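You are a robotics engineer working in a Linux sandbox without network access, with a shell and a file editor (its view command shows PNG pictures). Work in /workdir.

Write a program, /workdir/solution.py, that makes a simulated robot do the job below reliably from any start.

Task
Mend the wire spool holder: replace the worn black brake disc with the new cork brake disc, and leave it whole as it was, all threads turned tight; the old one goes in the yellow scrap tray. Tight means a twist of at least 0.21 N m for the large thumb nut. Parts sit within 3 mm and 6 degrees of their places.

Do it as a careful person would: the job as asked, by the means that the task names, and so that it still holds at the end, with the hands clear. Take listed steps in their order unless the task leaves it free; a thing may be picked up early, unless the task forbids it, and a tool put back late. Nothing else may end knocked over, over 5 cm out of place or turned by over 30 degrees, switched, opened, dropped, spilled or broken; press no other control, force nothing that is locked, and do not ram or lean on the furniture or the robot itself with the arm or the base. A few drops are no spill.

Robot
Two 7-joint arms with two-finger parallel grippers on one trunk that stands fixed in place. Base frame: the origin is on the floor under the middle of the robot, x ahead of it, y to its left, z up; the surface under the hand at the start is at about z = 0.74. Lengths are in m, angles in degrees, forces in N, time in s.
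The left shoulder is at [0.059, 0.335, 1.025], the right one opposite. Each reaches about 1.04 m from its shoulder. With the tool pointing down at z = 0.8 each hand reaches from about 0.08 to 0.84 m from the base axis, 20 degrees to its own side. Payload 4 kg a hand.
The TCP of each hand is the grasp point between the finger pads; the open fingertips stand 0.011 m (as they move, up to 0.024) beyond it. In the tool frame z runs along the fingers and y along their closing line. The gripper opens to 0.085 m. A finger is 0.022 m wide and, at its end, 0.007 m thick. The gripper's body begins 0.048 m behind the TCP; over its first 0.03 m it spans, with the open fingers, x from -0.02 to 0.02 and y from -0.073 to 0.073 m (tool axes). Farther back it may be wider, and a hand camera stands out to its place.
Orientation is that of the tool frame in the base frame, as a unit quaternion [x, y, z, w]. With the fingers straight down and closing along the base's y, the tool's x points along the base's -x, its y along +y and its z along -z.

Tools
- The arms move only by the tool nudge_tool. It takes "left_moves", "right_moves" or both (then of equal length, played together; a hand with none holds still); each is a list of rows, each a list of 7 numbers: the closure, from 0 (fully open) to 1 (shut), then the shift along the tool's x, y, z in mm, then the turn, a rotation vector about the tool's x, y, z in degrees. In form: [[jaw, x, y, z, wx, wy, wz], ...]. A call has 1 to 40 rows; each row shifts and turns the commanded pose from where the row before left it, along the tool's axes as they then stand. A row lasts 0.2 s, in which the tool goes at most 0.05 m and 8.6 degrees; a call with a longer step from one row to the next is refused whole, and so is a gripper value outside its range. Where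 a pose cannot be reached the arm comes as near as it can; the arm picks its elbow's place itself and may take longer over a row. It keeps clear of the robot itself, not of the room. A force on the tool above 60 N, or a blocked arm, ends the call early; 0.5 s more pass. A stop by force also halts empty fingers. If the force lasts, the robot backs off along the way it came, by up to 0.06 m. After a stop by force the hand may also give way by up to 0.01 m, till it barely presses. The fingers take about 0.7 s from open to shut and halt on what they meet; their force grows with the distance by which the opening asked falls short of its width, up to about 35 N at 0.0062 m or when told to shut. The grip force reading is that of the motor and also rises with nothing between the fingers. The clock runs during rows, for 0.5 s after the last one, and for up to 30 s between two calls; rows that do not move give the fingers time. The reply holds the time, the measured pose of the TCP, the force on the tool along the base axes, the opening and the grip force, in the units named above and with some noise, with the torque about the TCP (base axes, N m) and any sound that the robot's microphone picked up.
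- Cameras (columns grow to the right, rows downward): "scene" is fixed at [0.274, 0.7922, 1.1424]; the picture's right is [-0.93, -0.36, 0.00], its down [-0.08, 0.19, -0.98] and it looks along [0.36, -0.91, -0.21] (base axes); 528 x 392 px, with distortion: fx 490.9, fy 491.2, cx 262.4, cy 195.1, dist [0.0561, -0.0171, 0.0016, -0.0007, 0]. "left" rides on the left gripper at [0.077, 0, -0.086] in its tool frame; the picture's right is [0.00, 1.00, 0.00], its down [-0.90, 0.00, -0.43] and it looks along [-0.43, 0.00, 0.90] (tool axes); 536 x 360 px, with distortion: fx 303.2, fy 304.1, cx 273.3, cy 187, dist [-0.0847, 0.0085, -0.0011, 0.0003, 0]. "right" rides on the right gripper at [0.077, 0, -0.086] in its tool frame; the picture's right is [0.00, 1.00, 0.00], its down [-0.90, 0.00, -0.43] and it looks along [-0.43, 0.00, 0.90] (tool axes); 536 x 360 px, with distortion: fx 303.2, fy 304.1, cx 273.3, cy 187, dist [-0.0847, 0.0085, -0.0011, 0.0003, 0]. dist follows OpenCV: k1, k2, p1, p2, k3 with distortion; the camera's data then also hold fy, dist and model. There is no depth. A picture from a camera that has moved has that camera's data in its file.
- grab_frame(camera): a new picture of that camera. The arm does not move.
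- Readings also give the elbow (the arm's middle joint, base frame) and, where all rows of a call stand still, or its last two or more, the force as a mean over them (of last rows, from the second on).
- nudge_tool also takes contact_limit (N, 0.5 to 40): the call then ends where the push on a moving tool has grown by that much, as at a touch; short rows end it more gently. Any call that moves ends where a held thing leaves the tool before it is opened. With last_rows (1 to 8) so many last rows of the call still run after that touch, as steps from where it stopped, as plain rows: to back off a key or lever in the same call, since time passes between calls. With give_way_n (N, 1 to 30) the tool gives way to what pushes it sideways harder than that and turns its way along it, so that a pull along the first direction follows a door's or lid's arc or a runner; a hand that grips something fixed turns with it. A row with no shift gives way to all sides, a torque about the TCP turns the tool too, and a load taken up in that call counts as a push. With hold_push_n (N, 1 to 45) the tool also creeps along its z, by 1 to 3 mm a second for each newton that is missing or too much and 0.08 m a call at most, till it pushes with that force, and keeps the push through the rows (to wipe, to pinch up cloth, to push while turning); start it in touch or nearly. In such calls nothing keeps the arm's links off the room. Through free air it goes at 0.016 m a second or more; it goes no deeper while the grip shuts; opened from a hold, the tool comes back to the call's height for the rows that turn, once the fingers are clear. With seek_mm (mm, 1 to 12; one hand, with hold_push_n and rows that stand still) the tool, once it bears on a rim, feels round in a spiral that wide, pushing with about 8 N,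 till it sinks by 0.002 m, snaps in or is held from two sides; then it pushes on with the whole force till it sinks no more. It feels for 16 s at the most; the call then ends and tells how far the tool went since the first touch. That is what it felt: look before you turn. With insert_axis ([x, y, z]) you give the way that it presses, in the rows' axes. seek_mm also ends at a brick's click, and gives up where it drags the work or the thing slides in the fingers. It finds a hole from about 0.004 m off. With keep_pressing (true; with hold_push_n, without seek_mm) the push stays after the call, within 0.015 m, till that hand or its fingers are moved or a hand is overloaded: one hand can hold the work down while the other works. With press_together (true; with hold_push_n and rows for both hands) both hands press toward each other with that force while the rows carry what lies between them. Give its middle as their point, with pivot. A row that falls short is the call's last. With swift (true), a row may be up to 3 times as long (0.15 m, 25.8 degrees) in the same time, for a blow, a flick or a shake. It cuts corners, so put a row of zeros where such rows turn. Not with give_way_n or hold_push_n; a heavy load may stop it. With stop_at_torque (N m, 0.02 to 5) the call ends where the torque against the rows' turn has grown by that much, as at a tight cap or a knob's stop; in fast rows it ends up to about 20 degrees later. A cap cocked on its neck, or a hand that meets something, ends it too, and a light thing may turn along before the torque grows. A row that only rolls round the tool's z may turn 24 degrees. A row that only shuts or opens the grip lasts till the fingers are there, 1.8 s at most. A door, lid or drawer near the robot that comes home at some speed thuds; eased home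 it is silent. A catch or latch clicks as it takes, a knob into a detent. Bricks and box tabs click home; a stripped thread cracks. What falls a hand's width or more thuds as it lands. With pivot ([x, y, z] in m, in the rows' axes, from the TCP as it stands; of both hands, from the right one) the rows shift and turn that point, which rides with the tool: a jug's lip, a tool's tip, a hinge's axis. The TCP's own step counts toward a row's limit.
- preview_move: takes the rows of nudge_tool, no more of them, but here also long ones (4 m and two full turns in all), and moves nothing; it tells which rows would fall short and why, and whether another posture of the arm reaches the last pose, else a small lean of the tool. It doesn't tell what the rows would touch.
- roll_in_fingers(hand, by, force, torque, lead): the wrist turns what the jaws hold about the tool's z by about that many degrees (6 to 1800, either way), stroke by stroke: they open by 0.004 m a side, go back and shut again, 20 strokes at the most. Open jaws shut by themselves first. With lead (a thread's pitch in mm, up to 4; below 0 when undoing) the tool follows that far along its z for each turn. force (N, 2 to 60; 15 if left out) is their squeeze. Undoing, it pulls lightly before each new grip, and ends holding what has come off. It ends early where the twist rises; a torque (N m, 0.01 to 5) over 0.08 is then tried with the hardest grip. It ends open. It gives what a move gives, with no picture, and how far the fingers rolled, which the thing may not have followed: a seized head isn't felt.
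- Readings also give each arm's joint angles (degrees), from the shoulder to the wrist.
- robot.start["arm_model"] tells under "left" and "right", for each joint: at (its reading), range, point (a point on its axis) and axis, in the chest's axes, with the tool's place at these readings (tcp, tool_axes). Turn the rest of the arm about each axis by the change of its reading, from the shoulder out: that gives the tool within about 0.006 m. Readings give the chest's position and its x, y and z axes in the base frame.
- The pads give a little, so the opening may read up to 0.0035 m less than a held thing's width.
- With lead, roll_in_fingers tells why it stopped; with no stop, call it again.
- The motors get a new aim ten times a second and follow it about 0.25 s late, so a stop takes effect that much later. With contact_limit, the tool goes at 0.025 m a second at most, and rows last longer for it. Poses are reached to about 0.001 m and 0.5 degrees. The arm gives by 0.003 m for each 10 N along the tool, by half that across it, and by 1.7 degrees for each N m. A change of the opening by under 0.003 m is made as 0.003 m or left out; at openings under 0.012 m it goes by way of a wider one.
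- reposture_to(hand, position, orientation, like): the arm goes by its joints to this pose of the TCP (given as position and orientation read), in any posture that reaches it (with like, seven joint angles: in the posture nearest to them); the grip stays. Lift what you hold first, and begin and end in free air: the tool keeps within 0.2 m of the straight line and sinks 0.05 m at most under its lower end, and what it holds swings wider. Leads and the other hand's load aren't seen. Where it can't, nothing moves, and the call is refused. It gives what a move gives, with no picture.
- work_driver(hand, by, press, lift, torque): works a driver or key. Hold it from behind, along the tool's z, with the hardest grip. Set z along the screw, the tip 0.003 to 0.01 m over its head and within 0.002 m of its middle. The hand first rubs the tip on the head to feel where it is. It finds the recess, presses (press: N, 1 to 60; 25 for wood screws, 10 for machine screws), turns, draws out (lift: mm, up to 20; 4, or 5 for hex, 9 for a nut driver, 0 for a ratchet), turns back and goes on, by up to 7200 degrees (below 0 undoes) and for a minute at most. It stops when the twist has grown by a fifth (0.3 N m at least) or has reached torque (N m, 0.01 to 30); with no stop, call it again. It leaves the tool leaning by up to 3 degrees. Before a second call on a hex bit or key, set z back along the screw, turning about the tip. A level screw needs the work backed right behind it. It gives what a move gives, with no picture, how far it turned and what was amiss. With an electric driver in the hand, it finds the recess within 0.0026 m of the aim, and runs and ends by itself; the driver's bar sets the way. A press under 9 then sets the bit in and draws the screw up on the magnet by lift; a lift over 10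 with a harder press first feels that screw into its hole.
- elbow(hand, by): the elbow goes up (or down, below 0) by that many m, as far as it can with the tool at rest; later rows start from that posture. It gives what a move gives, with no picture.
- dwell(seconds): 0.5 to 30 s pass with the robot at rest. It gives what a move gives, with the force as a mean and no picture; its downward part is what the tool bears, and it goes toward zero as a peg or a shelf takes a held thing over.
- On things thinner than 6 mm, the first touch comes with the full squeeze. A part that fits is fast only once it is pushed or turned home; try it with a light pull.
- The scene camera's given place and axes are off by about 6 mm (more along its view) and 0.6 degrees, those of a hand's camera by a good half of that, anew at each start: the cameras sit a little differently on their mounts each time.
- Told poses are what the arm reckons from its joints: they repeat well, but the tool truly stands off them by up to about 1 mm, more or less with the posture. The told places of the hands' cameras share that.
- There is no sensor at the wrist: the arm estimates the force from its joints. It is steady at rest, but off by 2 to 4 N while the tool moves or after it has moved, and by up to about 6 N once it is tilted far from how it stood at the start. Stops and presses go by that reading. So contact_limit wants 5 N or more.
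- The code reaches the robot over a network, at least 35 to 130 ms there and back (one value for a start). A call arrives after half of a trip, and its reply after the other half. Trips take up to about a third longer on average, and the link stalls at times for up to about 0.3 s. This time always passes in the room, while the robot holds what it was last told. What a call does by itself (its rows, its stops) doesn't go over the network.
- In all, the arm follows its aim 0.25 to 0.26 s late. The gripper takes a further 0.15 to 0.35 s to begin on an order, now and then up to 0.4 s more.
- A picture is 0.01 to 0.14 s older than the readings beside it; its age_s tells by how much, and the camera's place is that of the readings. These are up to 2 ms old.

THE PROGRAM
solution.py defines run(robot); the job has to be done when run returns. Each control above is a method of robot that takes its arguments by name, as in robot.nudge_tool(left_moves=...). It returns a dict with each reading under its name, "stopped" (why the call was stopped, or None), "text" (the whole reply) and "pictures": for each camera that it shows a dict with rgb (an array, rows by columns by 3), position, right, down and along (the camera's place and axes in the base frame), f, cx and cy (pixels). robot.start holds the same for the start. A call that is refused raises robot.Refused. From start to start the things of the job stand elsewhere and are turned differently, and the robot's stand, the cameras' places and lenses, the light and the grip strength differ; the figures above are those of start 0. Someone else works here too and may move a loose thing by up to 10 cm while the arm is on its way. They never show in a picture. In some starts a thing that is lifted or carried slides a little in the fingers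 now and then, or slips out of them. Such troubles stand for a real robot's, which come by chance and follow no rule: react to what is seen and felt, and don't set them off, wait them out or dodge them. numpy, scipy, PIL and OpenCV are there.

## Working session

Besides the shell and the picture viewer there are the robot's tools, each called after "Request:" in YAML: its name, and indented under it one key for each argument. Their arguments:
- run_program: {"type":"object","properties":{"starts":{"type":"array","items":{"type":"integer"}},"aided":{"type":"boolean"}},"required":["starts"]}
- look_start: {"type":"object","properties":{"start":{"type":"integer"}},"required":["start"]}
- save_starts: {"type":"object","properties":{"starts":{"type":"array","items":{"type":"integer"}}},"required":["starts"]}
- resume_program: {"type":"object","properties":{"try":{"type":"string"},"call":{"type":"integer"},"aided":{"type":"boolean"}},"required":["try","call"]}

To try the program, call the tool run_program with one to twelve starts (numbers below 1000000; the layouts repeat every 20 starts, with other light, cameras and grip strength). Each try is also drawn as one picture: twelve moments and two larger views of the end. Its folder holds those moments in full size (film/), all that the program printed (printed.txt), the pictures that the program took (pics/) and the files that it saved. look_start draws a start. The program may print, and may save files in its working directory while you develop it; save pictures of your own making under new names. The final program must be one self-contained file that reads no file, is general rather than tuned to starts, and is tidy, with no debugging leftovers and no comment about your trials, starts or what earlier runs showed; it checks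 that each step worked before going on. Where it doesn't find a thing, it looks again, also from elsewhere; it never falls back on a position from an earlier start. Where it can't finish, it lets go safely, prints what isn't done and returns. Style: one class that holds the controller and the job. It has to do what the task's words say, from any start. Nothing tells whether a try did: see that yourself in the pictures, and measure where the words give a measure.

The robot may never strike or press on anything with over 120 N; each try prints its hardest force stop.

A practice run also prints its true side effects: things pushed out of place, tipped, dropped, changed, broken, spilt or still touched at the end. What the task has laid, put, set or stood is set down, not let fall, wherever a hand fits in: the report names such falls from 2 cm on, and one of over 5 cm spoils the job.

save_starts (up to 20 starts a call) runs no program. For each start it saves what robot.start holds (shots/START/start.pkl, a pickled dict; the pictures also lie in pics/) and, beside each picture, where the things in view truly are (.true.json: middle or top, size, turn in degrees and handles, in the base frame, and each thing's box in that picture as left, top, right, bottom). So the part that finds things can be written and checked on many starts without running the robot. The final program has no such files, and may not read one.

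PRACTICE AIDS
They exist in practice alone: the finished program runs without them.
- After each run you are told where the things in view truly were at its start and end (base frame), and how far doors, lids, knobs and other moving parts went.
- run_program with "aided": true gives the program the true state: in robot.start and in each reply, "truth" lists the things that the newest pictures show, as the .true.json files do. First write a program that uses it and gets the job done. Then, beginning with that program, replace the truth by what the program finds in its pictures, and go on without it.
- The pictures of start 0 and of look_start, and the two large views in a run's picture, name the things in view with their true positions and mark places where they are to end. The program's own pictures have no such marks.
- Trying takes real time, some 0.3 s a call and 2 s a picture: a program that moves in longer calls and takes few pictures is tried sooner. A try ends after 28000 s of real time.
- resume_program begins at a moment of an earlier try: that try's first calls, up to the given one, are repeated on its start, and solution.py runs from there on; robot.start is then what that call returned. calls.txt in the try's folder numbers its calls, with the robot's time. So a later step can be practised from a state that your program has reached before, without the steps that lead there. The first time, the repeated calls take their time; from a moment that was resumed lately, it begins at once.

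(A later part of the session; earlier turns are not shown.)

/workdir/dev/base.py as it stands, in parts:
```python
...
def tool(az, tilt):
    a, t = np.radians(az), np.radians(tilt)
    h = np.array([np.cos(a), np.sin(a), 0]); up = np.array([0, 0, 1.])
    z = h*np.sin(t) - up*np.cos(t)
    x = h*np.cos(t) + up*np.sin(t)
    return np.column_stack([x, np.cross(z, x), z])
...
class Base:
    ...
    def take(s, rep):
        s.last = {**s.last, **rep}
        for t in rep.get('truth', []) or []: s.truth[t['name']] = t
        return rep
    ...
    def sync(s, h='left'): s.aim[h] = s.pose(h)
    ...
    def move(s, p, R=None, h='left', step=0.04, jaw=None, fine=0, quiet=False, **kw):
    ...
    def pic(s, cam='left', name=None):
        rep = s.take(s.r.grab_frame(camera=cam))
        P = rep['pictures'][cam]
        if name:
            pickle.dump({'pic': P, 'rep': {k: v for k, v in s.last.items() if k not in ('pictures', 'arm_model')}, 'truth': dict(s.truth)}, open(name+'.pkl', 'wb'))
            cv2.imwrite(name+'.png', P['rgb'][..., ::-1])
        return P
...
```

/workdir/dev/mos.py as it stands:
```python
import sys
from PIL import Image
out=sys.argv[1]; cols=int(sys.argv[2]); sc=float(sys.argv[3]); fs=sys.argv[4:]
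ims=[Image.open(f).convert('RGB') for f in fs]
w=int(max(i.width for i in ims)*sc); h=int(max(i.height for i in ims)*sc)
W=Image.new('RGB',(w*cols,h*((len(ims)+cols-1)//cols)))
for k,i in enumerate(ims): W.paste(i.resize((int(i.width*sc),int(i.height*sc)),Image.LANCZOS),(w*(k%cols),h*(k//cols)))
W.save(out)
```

View /workdir/v/m0.png

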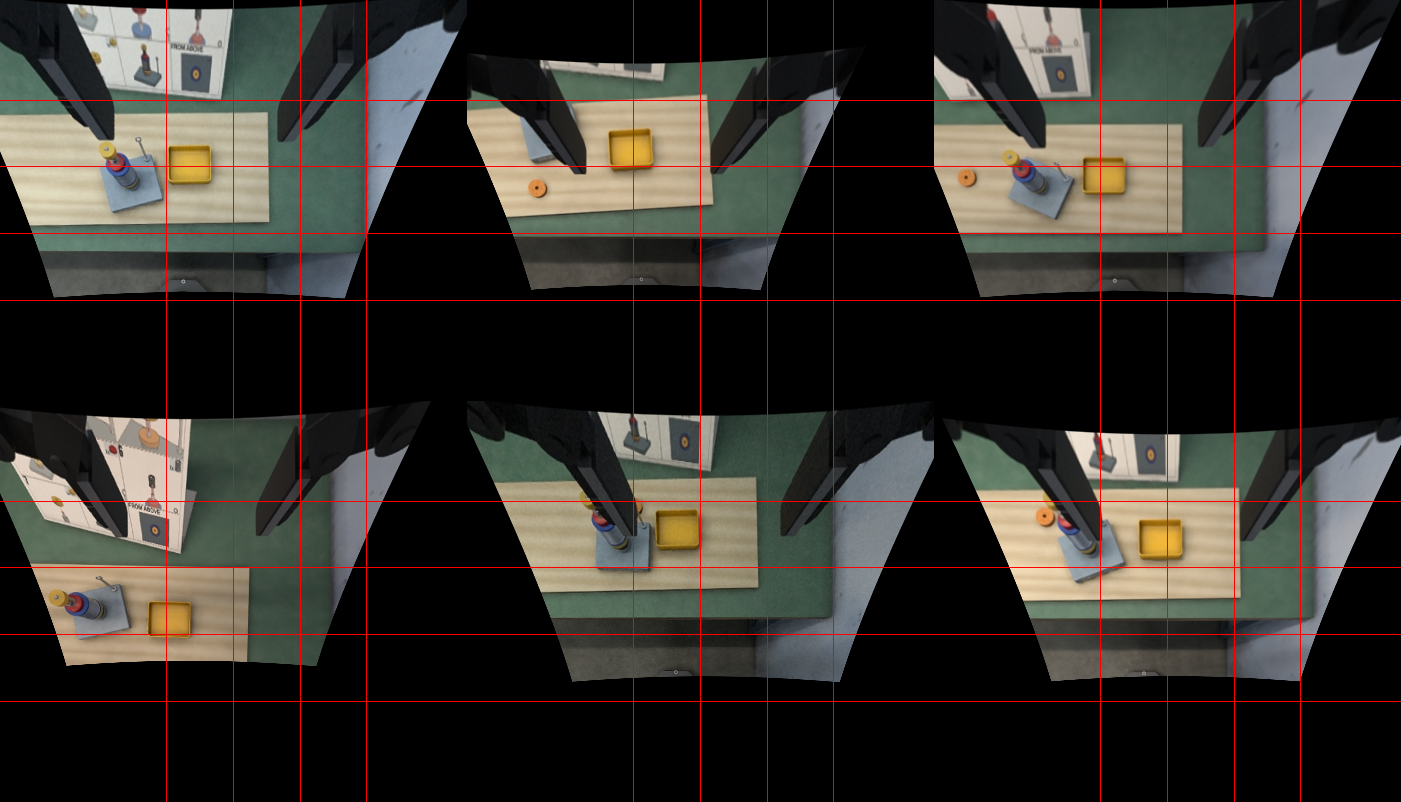

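```bash
cd /workdir; cat > dev/e6.py <<'EOF'
def run(robot):
    b = Base(robot)
    c = np.array(b.truth['large thumb nut']['centre'])*[1, 1, 0]
    b.move([0.32, -0.32, 1.2], tool(150, 0), h='right')
    rep = b.take(robot.reposture_to(hand='left', position=[0.52, 0.2, 1.12], orientation=list(Rot.from_matrix(tool(180, 0)).as_quat()), like=[0, 25, -25, 65, 10, 90, 150])); b.sync()
    print(rep['left_joint angles'], rep['clock'])
    b.move([c[0]+0.03, c[1]+0.17, 1.10], tool(180, 10))
    b.pic('left', 'o1')
    b.move([c[0]+0.03, c[1]-0.10, 1.10], tool(180, 10))
    b.pic('left', 'o2')
    b.move(c + [0, 0.07, 0.94], tool(-90, 55))
    b.pic('left', 'c1')
    b.move(c + [0, 0.06, 0.96], tool(-90, 0))
    b.pic('left', 'c2')
    b.move(c + [0, 0, 0.95], tool(0, 0))
    b.pic('left', 'c3')
    b.move(c + [0, 0, 0.95], tool(-90, 0))
    b.pic('left', 'c4')
    b.move(c + [0, 0, 0.95], tool(180, 0))
    b.pic('left', 'c5')
EOF
cat dev/base.py dev/e6.py > solution.py
```

```text
(no output)
```

Request:
run_program:
  starts: [2,4,6,7,8,10,14,16,17,19]
  aided: true

```text
start 2: the program ran to its end; ended at 22 s after 16 calls; force stops 0; side effects: none; picture: runs/008_start2/film.png
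truly, at the start (base frame, m): spool holder foot middle [0.551, 0.076, 0.831], turned -116.0 degrees; cork brake disc middle [0.489, 0.253, 0.756], turned -27.0 degrees; brass carrier plate middle [0.551, 0.076, 0.8], turned -116.0 degrees; small blue spool middle [0.551, 0.076, 0.831], turned -116.0 degrees; red clamp collar middle [0.551, 0.076, 0.864], turned -116.0 degrees; brake spring middle [0.551, 0.076, 0.882], turned -116.0 degrees; large thumb nut middle [0.551, 0.076, 0.9], turned -116.0 degrees; worn black brake disc middle [0.551, 0.076, 0.792], turned -116.0 degrees; scrap tray top [0.595, -0.122, 0.756], turned -88.0 degrees
truly, at the end (base frame, m): spool holder foot middle [0.551, 0.076, 0.831], turned -116.0 degrees; cork brake disc middle [0.489, 0.253, 0.756], turned -27.0 degrees; brass carrier plate middle [0.551, 0.076, 0.8], turned -116.0 degrees; small blue spool middle [0.551, 0.076, 0.831], turned -116.0 degrees; red clamp collar middle [0.551, 0.076, 0.864], turned -116.0 degrees; brake spring middle [0.551, 0.076, 0.882], turned -116.0 degrees; large thumb nut middle [0.551, 0.076, 0.9], turned -116.0 degrees; worn black brake disc middle [0.551, 0.076, 0.792], turned -116.0 degrees; scrap tray top [0.595, -0.122, 0.756], turned -88.0 degrees; spool holder board middle [0.588, 0.068, 0.746], turned -88.0 degrees; spool holder leaflet middle [0.912, 0.16, 0.873], turned -98.0 degrees; yellow scrap tray middle [0.595, -0.122, 0.764], turned -88.0 degrees
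mv [ 0.32 -0.32  1.2 ] e [-0.7 -0.4  0.2] 0.3 F [0.2, 0.1, -1.4] w 0.0851  [ 16  -7  12  85   1 102 146] 1.7
[0.3, 25.3, -27.4, 63.1, 11.5, 94.0, 155.6] 3.8
mv [0.581 0.246 1.1  ] e [ 0.3 -0.1  0.6] 0.3 F [-0.4, -1.3, 0.9] w 0.0851  [  1  42 -22  38  12 111 164] 4.9
mv [ 0.581 -0.024  1.1  ] e [ -1.1 135.4  -1.2] 0.3 F [-0.4, 1.0, 0.0] w 0.0851  [ 20  49  -6  23   0 118 156] 6.9
mv [0.551 0.146 0.94 ] e [ -1.1 135.   -1.6] 0.4 F [0.8, -0.1, 1.5] w 0.0851  [-26  45  -6  87 -47  79 134] 10.2
mv [0.551 0.136 0.96 ] e [ -0.7 135.3  -1.6] 0.5 F [0.3, 0.5, 0.6] w 0.0851  [15 29 13 85 -7 67 89] 12.6
mv [0.551 0.076 0.95 ] e [ -0.5 135.3  -0.8] 0.4 F [1.9, 1.2, 0.9] w 0.0851  [ 34  33  34  84 -19  68   2] 15.7
mv [0.551 0.076 0.95 ] e [ -0.3 135.8  -1.6] 0.3 F [0.2, 0.3, 0.4] w 0.0851  [20 31 11 83 -6 66 82] 18.9
mv [0.551 0.076 0.95 ] e [ -1.2 135.1  -1. ] 0.6 F [-0.2, -0.4, 0.4] w 0.0851  [  6  32 -12  83   6  66 161] 22.0

start 4: the program ran to its end; ended at 22 s after 16 calls; force stops 0; side effects: none; picture: runs/008_start4/film.png
truly, at the start (base frame, m): spool holder foot middle [0.611, 0.056, 0.831], turned -56.0 degrees; cork brake disc middle [0.634, 0.251, 0.756], turned -108.0 degrees; brass carrier plate middle [0.611, 0.056, 0.8], turned -56.0 degrees; small blue spool middle [0.611, 0.056, 0.831], turned -56.0 degrees; red clamp collar middle [0.611, 0.056, 0.864], turned -56.0 degrees; brake spring middle [0.611, 0.056, 0.882], turned -56.0 degrees; large thumb nut middle [0.611, 0.056, 0.9], turned -56.0 degrees; worn black brake disc middle [0.611, 0.056, 0.792], turned -56.0 degrees; scrap tray top [0.588, -0.157, 0.756], turned -90.0 degrees; yellow scrap tray middle [0.588, -0.157, 0.764], turned -90.0 degrees
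truly, at the end (base frame, m): spool holder foot middle [0.611, 0.056, 0.831], turned -56.0 degrees; cork brake disc middle [0.634, 0.251, 0.756], turned -108.0 degrees; brass carrier plate middle [0.611, 0.056, 0.8], turned -56.0 degrees; small blue spool middle [0.611, 0.056, 0.831], turned -56.0 degrees; red clamp collar middle [0.611, 0.056, 0.864], turned -56.0 degrees; brake spring middle [0.611, 0.056, 0.882], turned -56.0 degrees; large thumb nut middle [0.611, 0.056, 0.9], turned -56.0 degrees; worn black brake disc middle [0.611, 0.056, 0.792], turned -56.0 degrees; scrap tray top [0.588, -0.157, 0.756], turned -90.0 degrees; spool holder board middle [0.587, 0.033, 0.746], turned -90.0 degrees
mv [ 0.32 -0.32  1.2 ] e [-0.9 -0.3 -0.1] 0.4 F [-0.8, 1.3, 0.0] w 0.0851  [-41  -8 -34  84  -5 102 156] 1.6
[0.3, 25.6, -27.5, 62.8, 11.6, 94.3, 155.7] 3.7
mv [0.641 0.226 1.1  ] e [-21.7  -3.6   3. ] 2.1 F [-1.8, 0.6, 1.1] w 0.0851  [  9  49  -3  22   1 117 168] 6.0
mv [ 0.641 -0.044  1.1  ] e [-22.5 228.2   3. ] 2.9 F [0.3, 1.3, 0.8] w 0.0851  [ 12  50  -9  20   5 117 164] 7.2
mv [0.611 0.126 0.94 ] e [-15.  227.1   0.5] 2.9 F [-1.4, -0.7, 1.0] w 0.0851  [-35  53 -14  71 -40  85 129] 10.5
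mv [0.611 0.116 0.96 ] e [-16.2 226.5   0.5] 2.9 F [0.2, 1.1, 1.4] w 0.0851  [ 2 32  6 78 -4 67 94] 12.8
mv [0.611 0.056 0.95 ] e [-15.5 228.1   1.3] 3.2 F [0.5, 0.8, -0.1] w 0.0851  [ 21  34  27  80 -17  67   8] 15.9
mv [0.611 0.056 0.95 ] e [-15.5 227.1   1.7] 3.0 F [-0.9, 1.2, 0.5] w 0.0851  [ 8 33  5 79 -3 65 88] 19.0
mv [0.611 0.056 0.95 ] e [-15.7 227.3   1.1] 2.8 F [0.6, 1.3, -0.1] w 0.0851  [ -4  34 -16  78   9  66 168] 22.1

start 6: the program ran to its end; ended at 23 s after 16 calls; force stops 0; side effects: none; picture: runs/008_start6/film.png
truly, at the start (base frame, m): spool holder foot middle [0.575, 0.091, 0.831], turned -127.0 degrees; cork brake disc middle [0.548, 0.238, 0.756], turned -110.0 degrees; brass carrier plate middle [0.575, 0.091, 0.8], turned -127.0 degrees; small blue spool middle [0.575, 0.091, 0.831], turned -127.0 degrees; red clamp collar middle [0.575, 0.091, 0.864], turned -127.0 degrees; brake spring middle [0.575, 0.091, 0.882], turned -127.0 degrees; large thumb nut middle [0.575, 0.091, 0.9], turned -127.0 degrees; worn black brake disc middle [0.575, 0.091, 0.792], turned -127.0 degrees; scrap tray top [0.594, -0.124, 0.756], turned -92.0 degrees; yellow scrap tray middle [0.594, -0.124, 0.764], turned -92.0 degrees
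truly, at the end (base frame, m): spool holder foot middle [0.575, 0.091, 0.831], turned -127.0 degrees; cork brake disc middle [0.548, 0.238, 0.756], turned -110.0 degrees; brass carrier plate middle [0.575, 0.091, 0.8], turned -127.0 degrees; small blue spool middle [0.575, 0.091, 0.831], turned -127.0 degrees; red clamp collar middle [0.575, 0.091, 0.864], turned -127.0 degrees; brake spring middle [0.575, 0.091, 0.882], turned -127.0 degrees; large thumb nut middle [0.575, 0.091, 0.9], turned -127.0 degrees; worn black brake disc middle [0.575, 0.091, 0.792], turned -127.0 degrees; scrap tray top [0.594, -0.124, 0.756], turned -92.0 degrees; spool holder board middle [0.599, 0.066, 0.746], turned -92.0 degrees
mv [ 0.32 -0.32  1.2 ] e [-0.8  0.   0.4] 0.2 F [1.5, 1.5, -0.7] w 0.0852  [-25  -7 -22  84  -3 102 152] 1.9
[-0.1, 25.5, -27.7, 62.9, 11.4, 94.2, 155.8] 5.2
mv [0.605 0.261 1.1  ] e [-0.6  0.2  0.8] 0.3 F [1.1, -1.1, 0.7] w 0.0852  [  1  47 -24  28  16 116 167] 6.5
mv [ 0.605 -0.009  1.1  ] e [ -0.8 192.6   0.2] 0.8 F [-0.2, -0.2, 0.6] w 0.0852  [ 12  49  -8  23   3 118 163] 8.3
mv [0.575 0.161 0.94 ] e [  0.6 191.6  -0.4] 0.8 F [1.6, -1.2, 0.9] w 0.0852  [-34  51 -10  74 -41  86 130] 11.6
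mv [0.575 0.151 0.96 ] e [ -0.1 193.4  -0.8] 0.9 F [-0.2, 0.6, -1.2] w 0.0852  [ 3 31  8 81 -5 68 95] 13.7
mv [0.575 0.091 0.95 ] e [  0.3 192.5   0.5] 0.9 F [-0.3, -0.2, 0.8] w 0.0852  [ 23  34  30  81 -17  69   8] 16.8
mv [0.575 0.091 0.95 ] e [  0.8 192.2   0.2] 1.0 F [0.0, -0.6, 0.3] w 0.0852  [10 32  9 81 -5 66 89] 19.9
mv [0.575 0.091 0.95 ] e [  1.4 192.1   0.2] 0.7 F [-1.5, -0.3, 0.8] w 0.0852  [ -3  33 -14  80   8  67 169] 23.0

start 7: the program ran to its end; ended at 27 s after 16 calls; force stops 0; side effects: none; picture: runs/008_start7/film.png
truly, at the start (base frame, m): spool holder foot middle [0.683, 0.238, 0.831], turned -76.0 degrees; cork brake disc middle [0.531, 0.283, 0.756], turned 51.0 degrees; brass carrier plate middle [0.683, 0.238, 0.8], turned -76.0 degrees; small blue spool middle [0.683, 0.238, 0.831], turned -76.0 degrees; red clamp collar middle [0.683, 0.238, 0.864], turned -76.0 degrees; brake spring middle [0.683, 0.238, 0.882], turned -76.0 degrees; large thumb nut middle [0.683, 0.238, 0.9], turned -76.0 degrees; worn black brake disc middle [0.683, 0.238, 0.792], turned -76.0 degrees; scrap tray top [0.633, 0.015, 0.756], turned -87.0 degrees; yellow scrap tray middle [0.633, 0.015, 0.764], turned -87.0 degrees; spool holder board middle [0.621, 0.204, 0.746], turned -87.0 degrees
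truly, at the end (base frame, m): spool holder foot middle [0.683, 0.238, 0.831], turned -76.0 degrees; cork brake disc middle [0.531, 0.283, 0.756], turned 51.0 degrees; brass carrier plate middle [0.683, 0.238, 0.8], turned -76.0 degrees; small blue spool middle [0.683, 0.238, 0.831], turned -76.0 degrees; red clamp collar middle [0.683, 0.238, 0.864], turned -76.0 degrees; brake spring middle [0.683, 0.238, 0.882], turned -76.0 degrees; large thumb nut middle [0.683, 0.238, 0.9], turned -76.0 degrees; worn black brake disc middle [0.683, 0.238, 0.792], turned -76.0 degrees; scrap tray top [0.633, 0.015, 0.756], turned -87.0 degrees; spool holder board middle [0.621, 0.204, 0.746], turned -87.0 degrees; yellow scrap tray middle [0.633, 0.015, 0.764], turned -87.0 degrees; spool holder leaflet middle [0.976, 0.119, 0.873], turned -97.0 degrees
mv [ 0.32 -0.32  1.2 ] e [-0.8 -0.7  0.4] 0.3 F [0.0, 1.8, -0.2] w 0.0852  [ 17  -7  13  85   1 102 146] 2.5
[1.1, 25.0, -25.4, 63.2, 10.4, 93.7, 156.4] 8.5
mv [0.713 0.408 1.1  ] e [-74.4 -78.1   5.8] 4.0 F [-0.1, 0.5, -0.5] w 0.0852  [ -4  50 -21  20  16 118 176] 10.3
mv [0.713 0.138 1.1  ] e [-76.1  94.8   4.9] 4.7 F [-0.9, 0.0, -1.4] w 0.0852  [  9  50  -1  18   0 117 170] 12.0
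mv [0.683 0.308 0.94 ] e [-63.6  94.6   2.7] 4.5 F [-2.0, 0.1, -1.7] w 0.0852  [-35  58  -9  58 -41  93 129] 15.2
mv [0.683 0.298 0.96 ] e [-64.5  95.4   2.7] 4.6 F [0.5, 1.0, -0.1] w 0.0852  [ -1  35  11  74  -8  67 103] 17.4
mv [0.683 0.238 0.95 ] e [-64.   94.9   3. ] 4.6 F [-0.4, 0.1, -0.5] w 0.0852  [ 18  37  32  76 -21  68  16] 20.4
mv [0.683 0.238 0.95 ] e [-64.2  95.1   3.2] 4.5 F [-0.6, 0.4, -0.4] w 0.0852  [ 6 35 12 76 -8 66 96] 23.4
mv [0.683 0.238 0.95 ] e [-64.3  95.    2.7] 4.5 F [-0.2, 0.1, -0.5] w 0.0852  [ -8  36 -14  75   9  66 174] 26.4

start 8: the program ran to its end; ended at 22 s after 16 calls; force stops 0; side effects: none; picture: runs/008_start8/film.png
truly, at the start (base frame, m): spool holder foot middle [0.642, 0.02, 0.831], turned -92.0 degrees; cork brake disc middle [0.759, -0.005, 0.756], turned 34.0 degrees; brass carrier plate middle [0.642, 0.02, 0.8], turned -92.0 degrees; small blue spool middle [0.642, 0.02, 0.831], turned -92.0 degrees; red clamp collar middle [0.642, 0.02, 0.864], turned -92.0 degrees; brake spring middle [0.642, 0.02, 0.882], turned -92.0 degrees; large thumb nut middle [0.642, 0.02, 0.9], turned -92.0 degrees; worn black brake disc middle [0.642, 0.02, 0.792], turned -92.0 degrees; scrap tray top [0.685, -0.134, 0.756], turned -89.0 degrees
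truly, at the end (base frame, m): spool holder foot middle [0.642, 0.02, 0.831], turned -92.0 degrees; cork brake disc middle [0.759, -0.005, 0.756], turned 34.0 degrees; brass carrier plate middle [0.642, 0.02, 0.8], turned -92.0 degrees; small blue spool middle [0.642, 0.02, 0.831], turned -92.0 degrees; red clamp collar middle [0.642, 0.02, 0.864], turned -92.0 degrees; brake spring middle [0.642, 0.02, 0.882], turned -92.0 degrees; large thumb nut middle [0.642, 0.02, 0.9], turned -92.0 degrees; worn black brake disc middle [0.642, 0.02, 0.792], turned -92.0 degrees; scrap tray top [0.685, -0.134, 0.756], turned -89.0 degrees; spool holder board middle [0.682, 0.056, 0.746], turned -89.0 degrees
mv [ 0.32 -0.32  1.2 ] e [-0.3  0.6 -0.1] 0.3 F [0.4, 0.6, 0.4] w 0.0851  [-47  -8 -39  83  -5 102 157] 1.4
[0.2, 25.4, -27.2, 62.9, 11.1, 94.2, 155.9] 3.0
mv [0.672 0.19  1.1  ] e [-48.7   4.    5.6] 3.6 F [0.2, 0.8, 3.0] w 0.0851  [ 12  50  -2  19   0 118 166] 5.5
mv [ 0.672 -0.08   1.1  ] e [-49.7 255.    3.9] 4.2 F [0.3, 0.1, 1.0] w 0.0851  [ 14  50  -3  19   0 117 164] 6.5
mv [0.642 0.09  0.94 ] e [-38.9 254.6   2.3] 3.9 F [-1.2, 0.3, 7.0] w 0.0851  [-30  52  -6  71 -45  86 132] 9.8
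mv [0.642 0.08  0.96 ] e [-41.2 254.9   2.5] 3.9 F [-0.3, 0.7, -0.5] w 0.0851  [ 6 32 12 78 -8 66 96] 12.2
mv [0.642 0.02  0.95 ] e [-40.2 254.7   2.2] 4.0 F [-1.0, 0.3, 0.9] w 0.0851  [ 26  36  35  79 -21  67  11] 15.3
mv [0.642 0.02  0.95 ] e [-39.3 254.9   3.2] 3.9 F [0.1, -0.9, 0.2] w 0.0851  [13 33 12 78 -7 65 90] 18.5
mv [0.642 0.02  0.95 ] e [-40.  254.7   2.5] 3.7 F [-1.4, -1.2, -0.7] w 0.0851  [  1  34  -9  78   6  65 170] 21.6

start 10: the program ran to its end; ended at 37 s after 16 calls; force stops 0; side effects: none; picture: runs/008_start10/film.png
truly, at the start (base frame, m): spool holder foot middle [0.603, 0.153, 0.831], turned -140.0 degrees; cork brake disc middle [0.541, 0.354, 0.756], turned -161.0 degrees; brass carrier plate middle [0.603, 0.153, 0.8], turned -140.0 degrees; small blue spool middle [0.603, 0.153, 0.831], turned -140.0 degrees; red clamp collar middle [0.603, 0.153, 0.864], turned -140.0 degrees; brake spring middle [0.603, 0.153, 0.882], turned -140.0 degrees; large thumb nut middle [0.603, 0.153, 0.9], turned -140.0 degrees; worn black brake disc middle [0.603, 0.153, 0.792], turned -140.0 degrees; scrap tray top [0.605, -0.049, 0.756], turned -90.0 degrees; yellow scrap tray middle [0.605, -0.049, 0.764], turned -90.0 degrees
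truly, at the end (base frame, m): spool holder foot middle [0.603, 0.153, 0.831], turned -140.0 degrees; cork brake disc middle [0.541, 0.354, 0.756], turned -161.0 degrees; brass carrier plate middle [0.603, 0.153, 0.8], turned -140.0 degrees; small blue spool middle [0.603, 0.153, 0.831], turned -140.0 degrees; red clamp collar middle [0.603, 0.153, 0.864], turned -140.0 degrees; brake spring middle [0.603, 0.153, 0.882], turned -140.0 degrees; large thumb nut middle [0.603, 0.153, 0.9], turned -140.0 degrees; worn black brake disc middle [0.603, 0.153, 0.792], turned -140.0 degrees; scrap tray top [0.605, -0.049, 0.756], turned -90.0 degrees; spool holder board middle [0.604, 0.141, 0.746], turned -90.0 degrees; yellow scrap tray middle [0.605, -0.049, 0.764], turned -90.0 degrees
mv [ 0.32 -0.32  1.2 ] e [-0.4  0.1  0.2] 0.2 F [2.2, 0.5, -0.1] w 0.0852  [ -9  -6  -9  84  -1 102 150] 2.1
[-0.6, 25.6, -28.8, 63.1, 12.0, 94.1, 155.2] 18.7
mv [0.633 0.323 1.1  ] e [-11.1 -11.6   1.6] 1.4 F [-0.5, 0.7, -1.0] w 0.0852  [ -1  48 -13  24   9 117 176] 20.6
mv [0.633 0.053 1.1  ] e [-12.9 181.   -0.4] 1.8 F [-0.8, -0.5, -0.7] w 0.0852  [  8  49  -3  22   1 117 170] 22.0
mv [0.603 0.223 0.94 ] e [ -8.5 181.6  -0.9] 1.4 F [-2.9, 1.1, -2.9] w 0.0852  [-35  56  -7  63 -40  93 130] 25.4
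mv [0.603 0.213 0.96 ] e [ -9.  180.9  -0.8] 1.7 F [0.8, 0.9, -0.9] w 0.0852  [ -2  34  10  76  -6  69 102] 27.7
mv [0.603 0.153 0.95 ] e [ -8.7 181.6   0.3] 2.0 F [0.8, 0.6, -1.1] w 0.0852  [ 18  36  32  79 -20  69  16] 30.9
mv [0.603 0.153 0.95 ] e [ -8.8 180.8  -0.4] 1.8 F [0.7, 0.9, -0.7] w 0.0852  [ 5 34 10 78 -6 67 96] 34.0
mv [0.603 0.153 0.95 ] e [ -8.3 181.2  -0.1] 1.7 F [1.0, -0.3, -1.2] w 0.0852  [-10  35 -15  77   9  67 174] 37.2

start 14: the program ran to its end; ended at 23 s after 16 calls; force stops 0; side effects: none; picture: runs/008_start14/film.png
truly, at the start (base frame, m): spool holder foot middle [0.582, 0.161, 0.831], turned -94.0 degrees; cork brake disc middle [0.699, 0.257, 0.756], turned -143.0 degrees; brass carrier plate middle [0.582, 0.161, 0.8], turned -94.0 degrees; small blue spool middle [0.582, 0.161, 0.831], turned -94.0 degrees; red clamp collar middle [0.582, 0.161, 0.864], turned -94.0 degrees; brake spring middle [0.582, 0.161, 0.882], turned -94.0 degrees; large thumb nut middle [0.582, 0.161, 0.9], turned -94.0 degrees; worn black brake disc middle [0.582, 0.161, 0.792], turned -94.0 degrees; scrap tray top [0.765, 0.115, 0.756], turned -50.0 degrees; spool holder board middle [0.647, 0.132, 0.746], turned -91.0 degrees
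truly, at the end (base frame, m): spool holder foot middle [0.582, 0.161, 0.831], turned -94.0 degrees; cork brake disc middle [0.699, 0.257, 0.756], turned -143.0 degrees; brass carrier plate middle [0.582, 0.161, 0.8], turned -94.0 degrees; small blue spool middle [0.582, 0.161, 0.831], turned -94.0 degrees; red clamp collar middle [0.582, 0.161, 0.864], turned -94.0 degrees; brake spring middle [0.582, 0.161, 0.882], turned -94.0 degrees; large thumb nut middle [0.582, 0.161, 0.9], turned -94.0 degrees; worn black brake disc middle [0.582, 0.161, 0.792], turned -94.0 degrees; scrap tray top [0.765, 0.115, 0.756], turned -50.0 degrees; spool holder board middle [0.647, 0.132, 0.746], turned -91.0 degrees; yellow scrap tray middle [0.765, 0.115, 0.764], turned -50.0 degrees
mv [ 0.32 -0.32  1.2 ] e [-0.9  0.4  0.2] 0.1 F [0.5, -0.9, 0.2] w 0.0853  [-12  -6 -11  84  -1 102 150] 2.3
[0.1, 25.3, -27.5, 63.2, 11.5, 94.0, 155.4] 5.4
mv [0.612 0.331 1.1  ] e [ 0.2  0.1 -0.6] 0.3 F [-1.8, -2.4, 0.9] w 0.0853  [ -6  48 -23  26  17 117 175] 7.0
mv [0.612 0.061 1.1  ] e [ -0.3 164.1  -0.5] 0.7 F [-1.1, 0.2, 0.8] w 0.0853  [  8  48  -7  24   4 117 168] 8.6
mv [0.582 0.231 0.94 ] e [  0.8 164.   -1.5] 0.6 F [-1.1, 2.1, -1.5] w 0.0853  [-36  54  -8  66 -40  92 130] 11.9
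mv [0.582 0.221 0.96 ] e [  0.5 164.   -0.9] 0.8 F [-1.2, 1.2, -1.2] w 0.0853  [ -2  33   8  78  -5  69 100] 14.1
mv [0.582 0.161 0.95 ] e [  0.6 163.6  -1. ] 0.6 F [0.1, -0.2, 0.4] w 0.0853  [ 18  35  31  80 -19  70  14] 17.1
mv [0.582 0.161 0.95 ] e [  0.9 164.4  -0.6] 0.6 F [-1.7, 1.2, -0.1] w 0.0853  [ 5 33  8 79 -5 68 94] 20.1
mv [0.582 0.161 0.95 ] e [  0.6 163.2  -0.7] 0.7 F [-1.6, 0.5, -0.8] w 0.0853  [ -9  34 -15  79   9  68 173] 23.2

start 16: the program ran to its end; ended at 36 s after 16 calls; force stops 0; side effects: none; picture: runs/008_start16/film.png
truly, at the start (base frame, m): spool holder foot middle [0.509, 0.129, 0.831], turned -91.0 degrees; cork brake disc middle [0.374, 0.105, 0.756], turned -38.0 degrees; brass carrier plate middle [0.509, 0.129, 0.8], turned -91.0 degrees; small blue spool middle [0.509, 0.129, 0.831], turned -91.0 degrees; red clamp collar middle [0.509, 0.129, 0.864], turned -91.0 degrees; brake spring middle [0.509, 0.129, 0.882], turned -91.0 degrees; large thumb nut middle [0.509, 0.129, 0.9], turned -91.0 degrees; worn black brake disc middle [0.509, 0.129, 0.792], turned -91.0 degrees; scrap tray top [0.439, -0.1, 0.756], turned -90.0 degrees; yellow scrap tray middle [0.439, -0.1, 0.764], turned -90.0 degrees; spool holder leaflet middle [0.74, 0.259, 0.873], turned -92.0 degrees; spool holder board middle [0.437, 0.09, 0.746], turned -90.0 degrees
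truly, at the end (base frame, m): spool holder foot middle [0.509, 0.129, 0.831], turned -91.0 degrees; cork brake disc middle [0.374, 0.105, 0.756], turned -38.0 degrees; brass carrier plate middle [0.509, 0.129, 0.8], turned -91.0 degrees; small blue spool middle [0.509, 0.129, 0.831], turned -91.0 degrees; red clamp collar middle [0.509, 0.129, 0.864], turned -91.0 degrees; brake spring middle [0.509, 0.129, 0.882], turned -91.0 degrees; large thumb nut middle [0.509, 0.129, 0.9], turned -91.0 degrees; worn black brake disc middle [0.509, 0.129, 0.792], turned -91.0 degrees; scrap tray top [0.439, -0.1, 0.756], turned -90.0 degrees; spool holder board middle [0.437, 0.09, 0.746], turned -90.0 degrees; spool holder leaflet middle [0.74, 0.259, 0.873], turned -92.0 degrees; yellow scrap tray middle [0.439, -0.1, 0.764], turned -90.0 degrees
mv [ 0.32 -0.32  1.2 ] e [-1.4 -0.6 -0.3] 0.3 F [1.2, 0.1, -0.1] w 0.0852  [ 19  -7  14  85   2 102 145] 2.1
[0.5, 25.5, -26.9, 62.8, 11.3, 94.3, 155.6] 18.2
mv [0.539 0.299 1.1  ] e [-0.4  0.4  0.1] 0.5 F [-0.5, 0.7, 1.6] w 0.0852  [ -9  33 -25  54  11 104 168] 19.5
mv [0.539 0.029 1.1  ] e [-0.4  0.2  0.6] 0.3 F [0.8, 0.9, 0.2] w 0.0852  [ 25  49 -24  24  13 117 143] 21.6
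mv [0.509 0.199 0.94 ] e [ 0.4  0.2 -0.2] 0.4 F [1.0, -0.6, 1.2] w 0.0852  [-33  42 -28 100 -42  61 128] 24.8
mv [0.509 0.189 0.96 ] e [1.1 0.2 0.1] 0.6 F [-0.1, 0.1, 1.6] w 0.0852  [12 26 -7 89  3 64 70] 27.1
mv [0.509 0.129 0.95 ] e [1.4 0.2 0.6] 0.4 F [0.4, 0.9, 0.1] w 0.0852  [ 33  29  14  86  -8  65 -17] 30.2
mv [0.509 0.129 0.95 ] e [1.1 0.  1.1] 0.5 F [-0.1, -0.7, 0.7] w 0.0852  [18 30 -9 86  4 65 62] 33.2
mv [0.509 0.129 0.95 ] e [0.8 0.  0.6] 0.6 F [-1.0, -0.6, 0.3] w 0.0852  [  5  33 -30  85  17  67 142] 36.2

start 17: the program ran to its end; ended at 26 s after 16 calls; force stops 0; side effects: none; picture: runs/008_start17/film.png
truly, at the start (base frame, m): spool holder foot middle [0.464, 0.194, 0.831], turned -77.0 degrees; cork brake disc middle [0.434, 0.399, 0.756], turned 111.0 degrees; brass carrier plate middle [0.464, 0.194, 0.8], turned -77.0 degrees; small blue spool middle [0.464, 0.194, 0.831], turned -77.0 degrees; red clamp collar middle [0.464, 0.194, 0.864], turned -77.0 degrees; brake spring middle [0.464, 0.194, 0.882], turned -77.0 degrees; large thumb nut middle [0.464, 0.194, 0.9], turned -77.0 degrees; worn black brake disc middle [0.464, 0.194, 0.792], turned -77.0 degrees; scrap tray top [0.44, -0.006, 0.756], turned -92.0 degrees; yellow scrap tray middle [0.44, -0.006, 0.764], turned -92.0 degrees; spool holder board middle [0.446, 0.184, 0.746], turned -92.0 degrees
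truly, at the end (base frame, m): spool holder foot middle [0.464, 0.194, 0.831], turned -77.0 degrees; cork brake disc middle [0.434, 0.399, 0.756], turned 111.0 degrees; brass carrier plate middle [0.464, 0.194, 0.8], turned -77.0 degrees; small blue spool middle [0.464, 0.194, 0.831], turned -77.0 degrees; red clamp collar middle [0.464, 0.194, 0.864], turned -77.0 degrees; brake spring middle [0.464, 0.194, 0.882], turned -77.0 degrees; large thumb nut middle [0.464, 0.194, 0.9], turned -77.0 degrees; worn black brake disc middle [0.464, 0.194, 0.792], turned -77.0 degrees; scrap tray top [0.44, -0.006, 0.756], turned -92.0 degrees; spool holder board middle [0.446, 0.184, 0.746], turned -92.0 degrees; yellow scrap tray middle [0.44, -0.006, 0.764], turned -92.0 degrees; spool holder leaflet middle [0.787, 0.14, 0.873], turned -105.0 degrees
mv [ 0.32 -0.32  1.2 ] e [-0.8 -0.5  0.6] 0.3 F [-0.8, 1.2, 1.0] w 0.0852  [  3  -7   2  84   0 102 148] 2.3
[0.2, 25.5, -27.4, 62.9, 11.5, 94.3, 155.3] 5.2
mv [0.494 0.364 1.1  ] e [ 1.6 -0.5  0.1] 0.5 F [0.5, -0.2, -1.3] w 0.0852  [-19  27 -26  65  10 100 176] 7.5
mv [0.494 0.094 1.1  ] e [0.4 0.9 0.9] 0.5 F [-0.8, 0.3, -1.1] w 0.0852  [ 13  35 -29  52  10 104 144] 10.4
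mv [0.464 0.264 0.94 ] e [ 1.3 -0.5  0.2] 0.5 F [1.0, 0.3, 0.8] w 0.0852  [-39  39 -21 104 -41  68 136] 14.5
mv [0.464 0.254 0.96 ] e [ 1.9 -0.5  0.1] 0.5 F [0.3, 0.0, -0.8] w 0.0852  [  4  19  -8 100   3  60  77] 16.8
mv [0.464 0.194 0.95 ] e [ 0.9 -0.5  0. ] 0.1 F [-0.4, 0.2, -1.3] w 0.0852  [ 25  22   8  99  -4  60 -15] 20.0
mv [0.464 0.194 0.95 ] e [ 1.5 -0.2  0.5] 0.5 F [0.7, 1.1, -0.4] w 0.0852  [ 11  22 -10  98   4  60  68] 23.1
mv [0.464 0.194 0.95 ] e [ 1.3 -0.6  0.5] 0.5 F [0.8, 0.1, -0.7] w 0.0852  [ -5  25 -32  98  15  61 148] 26.3

start 19: the program ran to its end; ended at 29 s after 16 calls; force stops 0; side effects: none; picture: runs/008_start19/film.png
truly, at the start (base frame, m): spool holder foot middle [0.445, 0.126, 0.831], turned -110.0 degrees; cork brake disc middle [0.441, 0.297, 0.756], turned -56.0 degrees; brass carrier plate middle [0.445, 0.126, 0.8], turned -110.0 degrees; small blue spool middle [0.445, 0.126, 0.831], turned -110.0 degrees; red clamp collar middle [0.445, 0.126, 0.864], turned -110.0 degrees; brake spring middle [0.445, 0.126, 0.882], turned -110.0 degrees; large thumb nut middle [0.445, 0.126, 0.9], turned -110.0 degrees; worn black brake disc middle [0.445, 0.126, 0.792], turned -110.0 degrees; scrap tray top [0.476, -0.088, 0.756], turned -91.0 degrees; yellow scrap tray middle [0.476, -0.088, 0.764], turned -91.0 degrees; spool holder board middle [0.48, 0.102, 0.746], turned -91.0 degrees
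truly, at the end (base frame, m): spool holder foot middle [0.445, 0.126, 0.831], turned -110.0 degrees; cork brake disc middle [0.441, 0.297, 0.756], turned -56.0 degrees; brass carrier plate middle [0.445, 0.126, 0.8], turned -110.0 degrees; small blue spool middle [0.445, 0.126, 0.831], turned -110.0 degrees; red clamp collar middle [0.445, 0.126, 0.864], turned -110.0 degrees; brake spring middle [0.445, 0.126, 0.882], turned -110.0 degrees; large thumb nut middle [0.445, 0.126, 0.9], turned -110.0 degrees; worn black brake disc middle [0.445, 0.126, 0.792], turned -110.0 degrees; scrap tray top [0.476, -0.088, 0.756], turned -91.0 degrees; spool holder board middle [0.48, 0.102, 0.746], turned -91.0 degrees; yellow scrap tray middle [0.476, -0.088, 0.764], turned -91.0 degrees; spool holder leaflet middle [0.808, 0.161, 0.873], turned -93.0 degrees
mv [ 0.32 -0.32  1.2 ] e [0.4 0.5 0.4] 0.2 F [1.5, 2.2, 0.0] w 0.0853  [-14  -6 -13  84  -2 102 150] 2.7
[0.4, 25.1, -26.7, 63.2, 11.0, 93.8, 155.9] 8.4
mv [0.475 0.296 1.1  ] e [-0.3  0.6 -0.1] 0.3 F [-0.1, -1.2, 0.8] w 0.0853  [-12  24 -26  70   8  99 168] 9.6
mv [0.475 0.026 1.1  ] e [0.4 0.1 0.2] 0.4 F [-1.2, -2.1, -1.4] w 0.0853  [ 22  39 -28  46  11 106 136] 12.3
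mv [0.445 0.196 0.94 ] e [-0.5 -0.4  0.5] 0.3 F [-2.7, -0.7, 1.0] w 0.0853  [-34  35 -24 113 -47  60 137] 16.3
mv [0.445 0.186 0.96 ] e [-1.2  0.6 -0.4] 0.2 F [0.8, -0.2, 0.1] w 0.0853  [ 18  19  -3 100   1  61  68] 19.1
mv [0.445 0.126 0.95 ] e [-0.7  0.8 -0.3] 0.4 F [-0.3, -0.1, -0.2] w 0.0853  [ 37  23  13  97  -6  61 -22] 22.1
mv [0.445 0.126 0.95 ] e [-0.7  0.5 -0.6] 0.4 F [-1.0, -0.3, -0.8] w 0.0853  [23 23 -6 97  3 61 60] 25.1
mv [0.445 0.126 0.95 ] e [0.2 0.  1.2] 0.2 F [-0.2, -0.3, -0.6] w 0.0853  [  9  25 -27  96  13  62 140] 28.9
```

```bash
cd /workdir; ls runs; ls -l --time-style=full-iso runs/*/c5.png | cut -c40-; cat runs/*_start19/printed.txt
```

```text
003_start0
004_start0
005_start0
006_start0
007_start7
008_start10
008_start14
008_start16
008_start17
008_start19
008_start2
008_start4
008_start6
008_start7
008_start8
-31 02:49:02.969587343 +0000 runs/008_start10/c5.png
-31 02:48:51.893587001 +0000 runs/008_start14/c5.png
-31 02:48:43.085586728 +0000 runs/008_start16/c5.png
-31 02:48:53.317587045 +0000 runs/008_start17/c5.png
-31 02:49:13.797587678 +0000 runs/008_start19/c5.png
-31 02:48:34.993586478 +0000 runs/008_start2/c5.png
-31 02:48:35.089586481 +0000 runs/008_start4/c5.png
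-31 02:49:10.129587565 +0000 runs/008_start6/c5.png
-31 02:48:38.569586589 +0000 runs/008_start7/c5.png
-31 02:48:49.565586929 +0000 runs/008_start8/c5.png
mv [ 0.32 -0.32  1.2 ] e [0.4 0.5 0.4] 0.2 F [1.5, 2.2, 0.0] w 0.0853  [-14  -6 -13  84  -2 102 150] 2.7
[0.4, 25.1, -26.7, 63.2, 11.0, 93.8, 155.9] 8.4
mv [0.475 0.296 1.1  ] e [-0.3  0.6 -0.1] 0.3 F [-0.1, -1.2, 0.8] w 0.0853  [-12  24 -26  70   8  99 168] 9.6
mv [0.475 0.026 1.1  ] e [0.4 0.1 0.2] 0.4 F [-1.2, -2.1, -1.4] w 0.0853  [ 22  39 -28  46  11 106 136] 12.3
mv [0.445 0.196 0.94 ] e [-0.5 -0.4  0.5] 0.3 F [-2.7, -0.7, 1.0] w 0.0853  [-34  35 -24 113 -47  60 137] 16.3
mv [0.445 0.186 0.96 ] e [-1.2  0.6 -0.4] 0.2 F [0.8, -0.2, 0.1] w 0.0853  [ 18  19  -3 100   1  61  68] 19.1
mv [0.445 0.126 0.95 ] e [-0.7  0.8 -0.3] 0.4 F [-0.3, -0.1, -0.2] w 0.0853  [ 37  23  13  97  -6  61 -22] 22.1
mv [0.445 0.126 0.95 ] e [-0.7  0.5 -0.6] 0.4 F [-1.0, -0.3, -0.8] w 0.0853  [23 23 -6 97  3 61 60] 25.1
mv [0.445 0.126 0.95 ] e [0.2 0.  1.2] 0.2 F [-0.2, -0.3, -0.6] w 0.0853  [  9  25 -27  96  13  62 140] 28.9
```

```bash
cd /workdir; python3 dev/mos.py v/m0.png 4 0.85 runs/008_start{16,17,19,2}/{o1,c1,c2,c3}.png
```

```text
(no output)
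```

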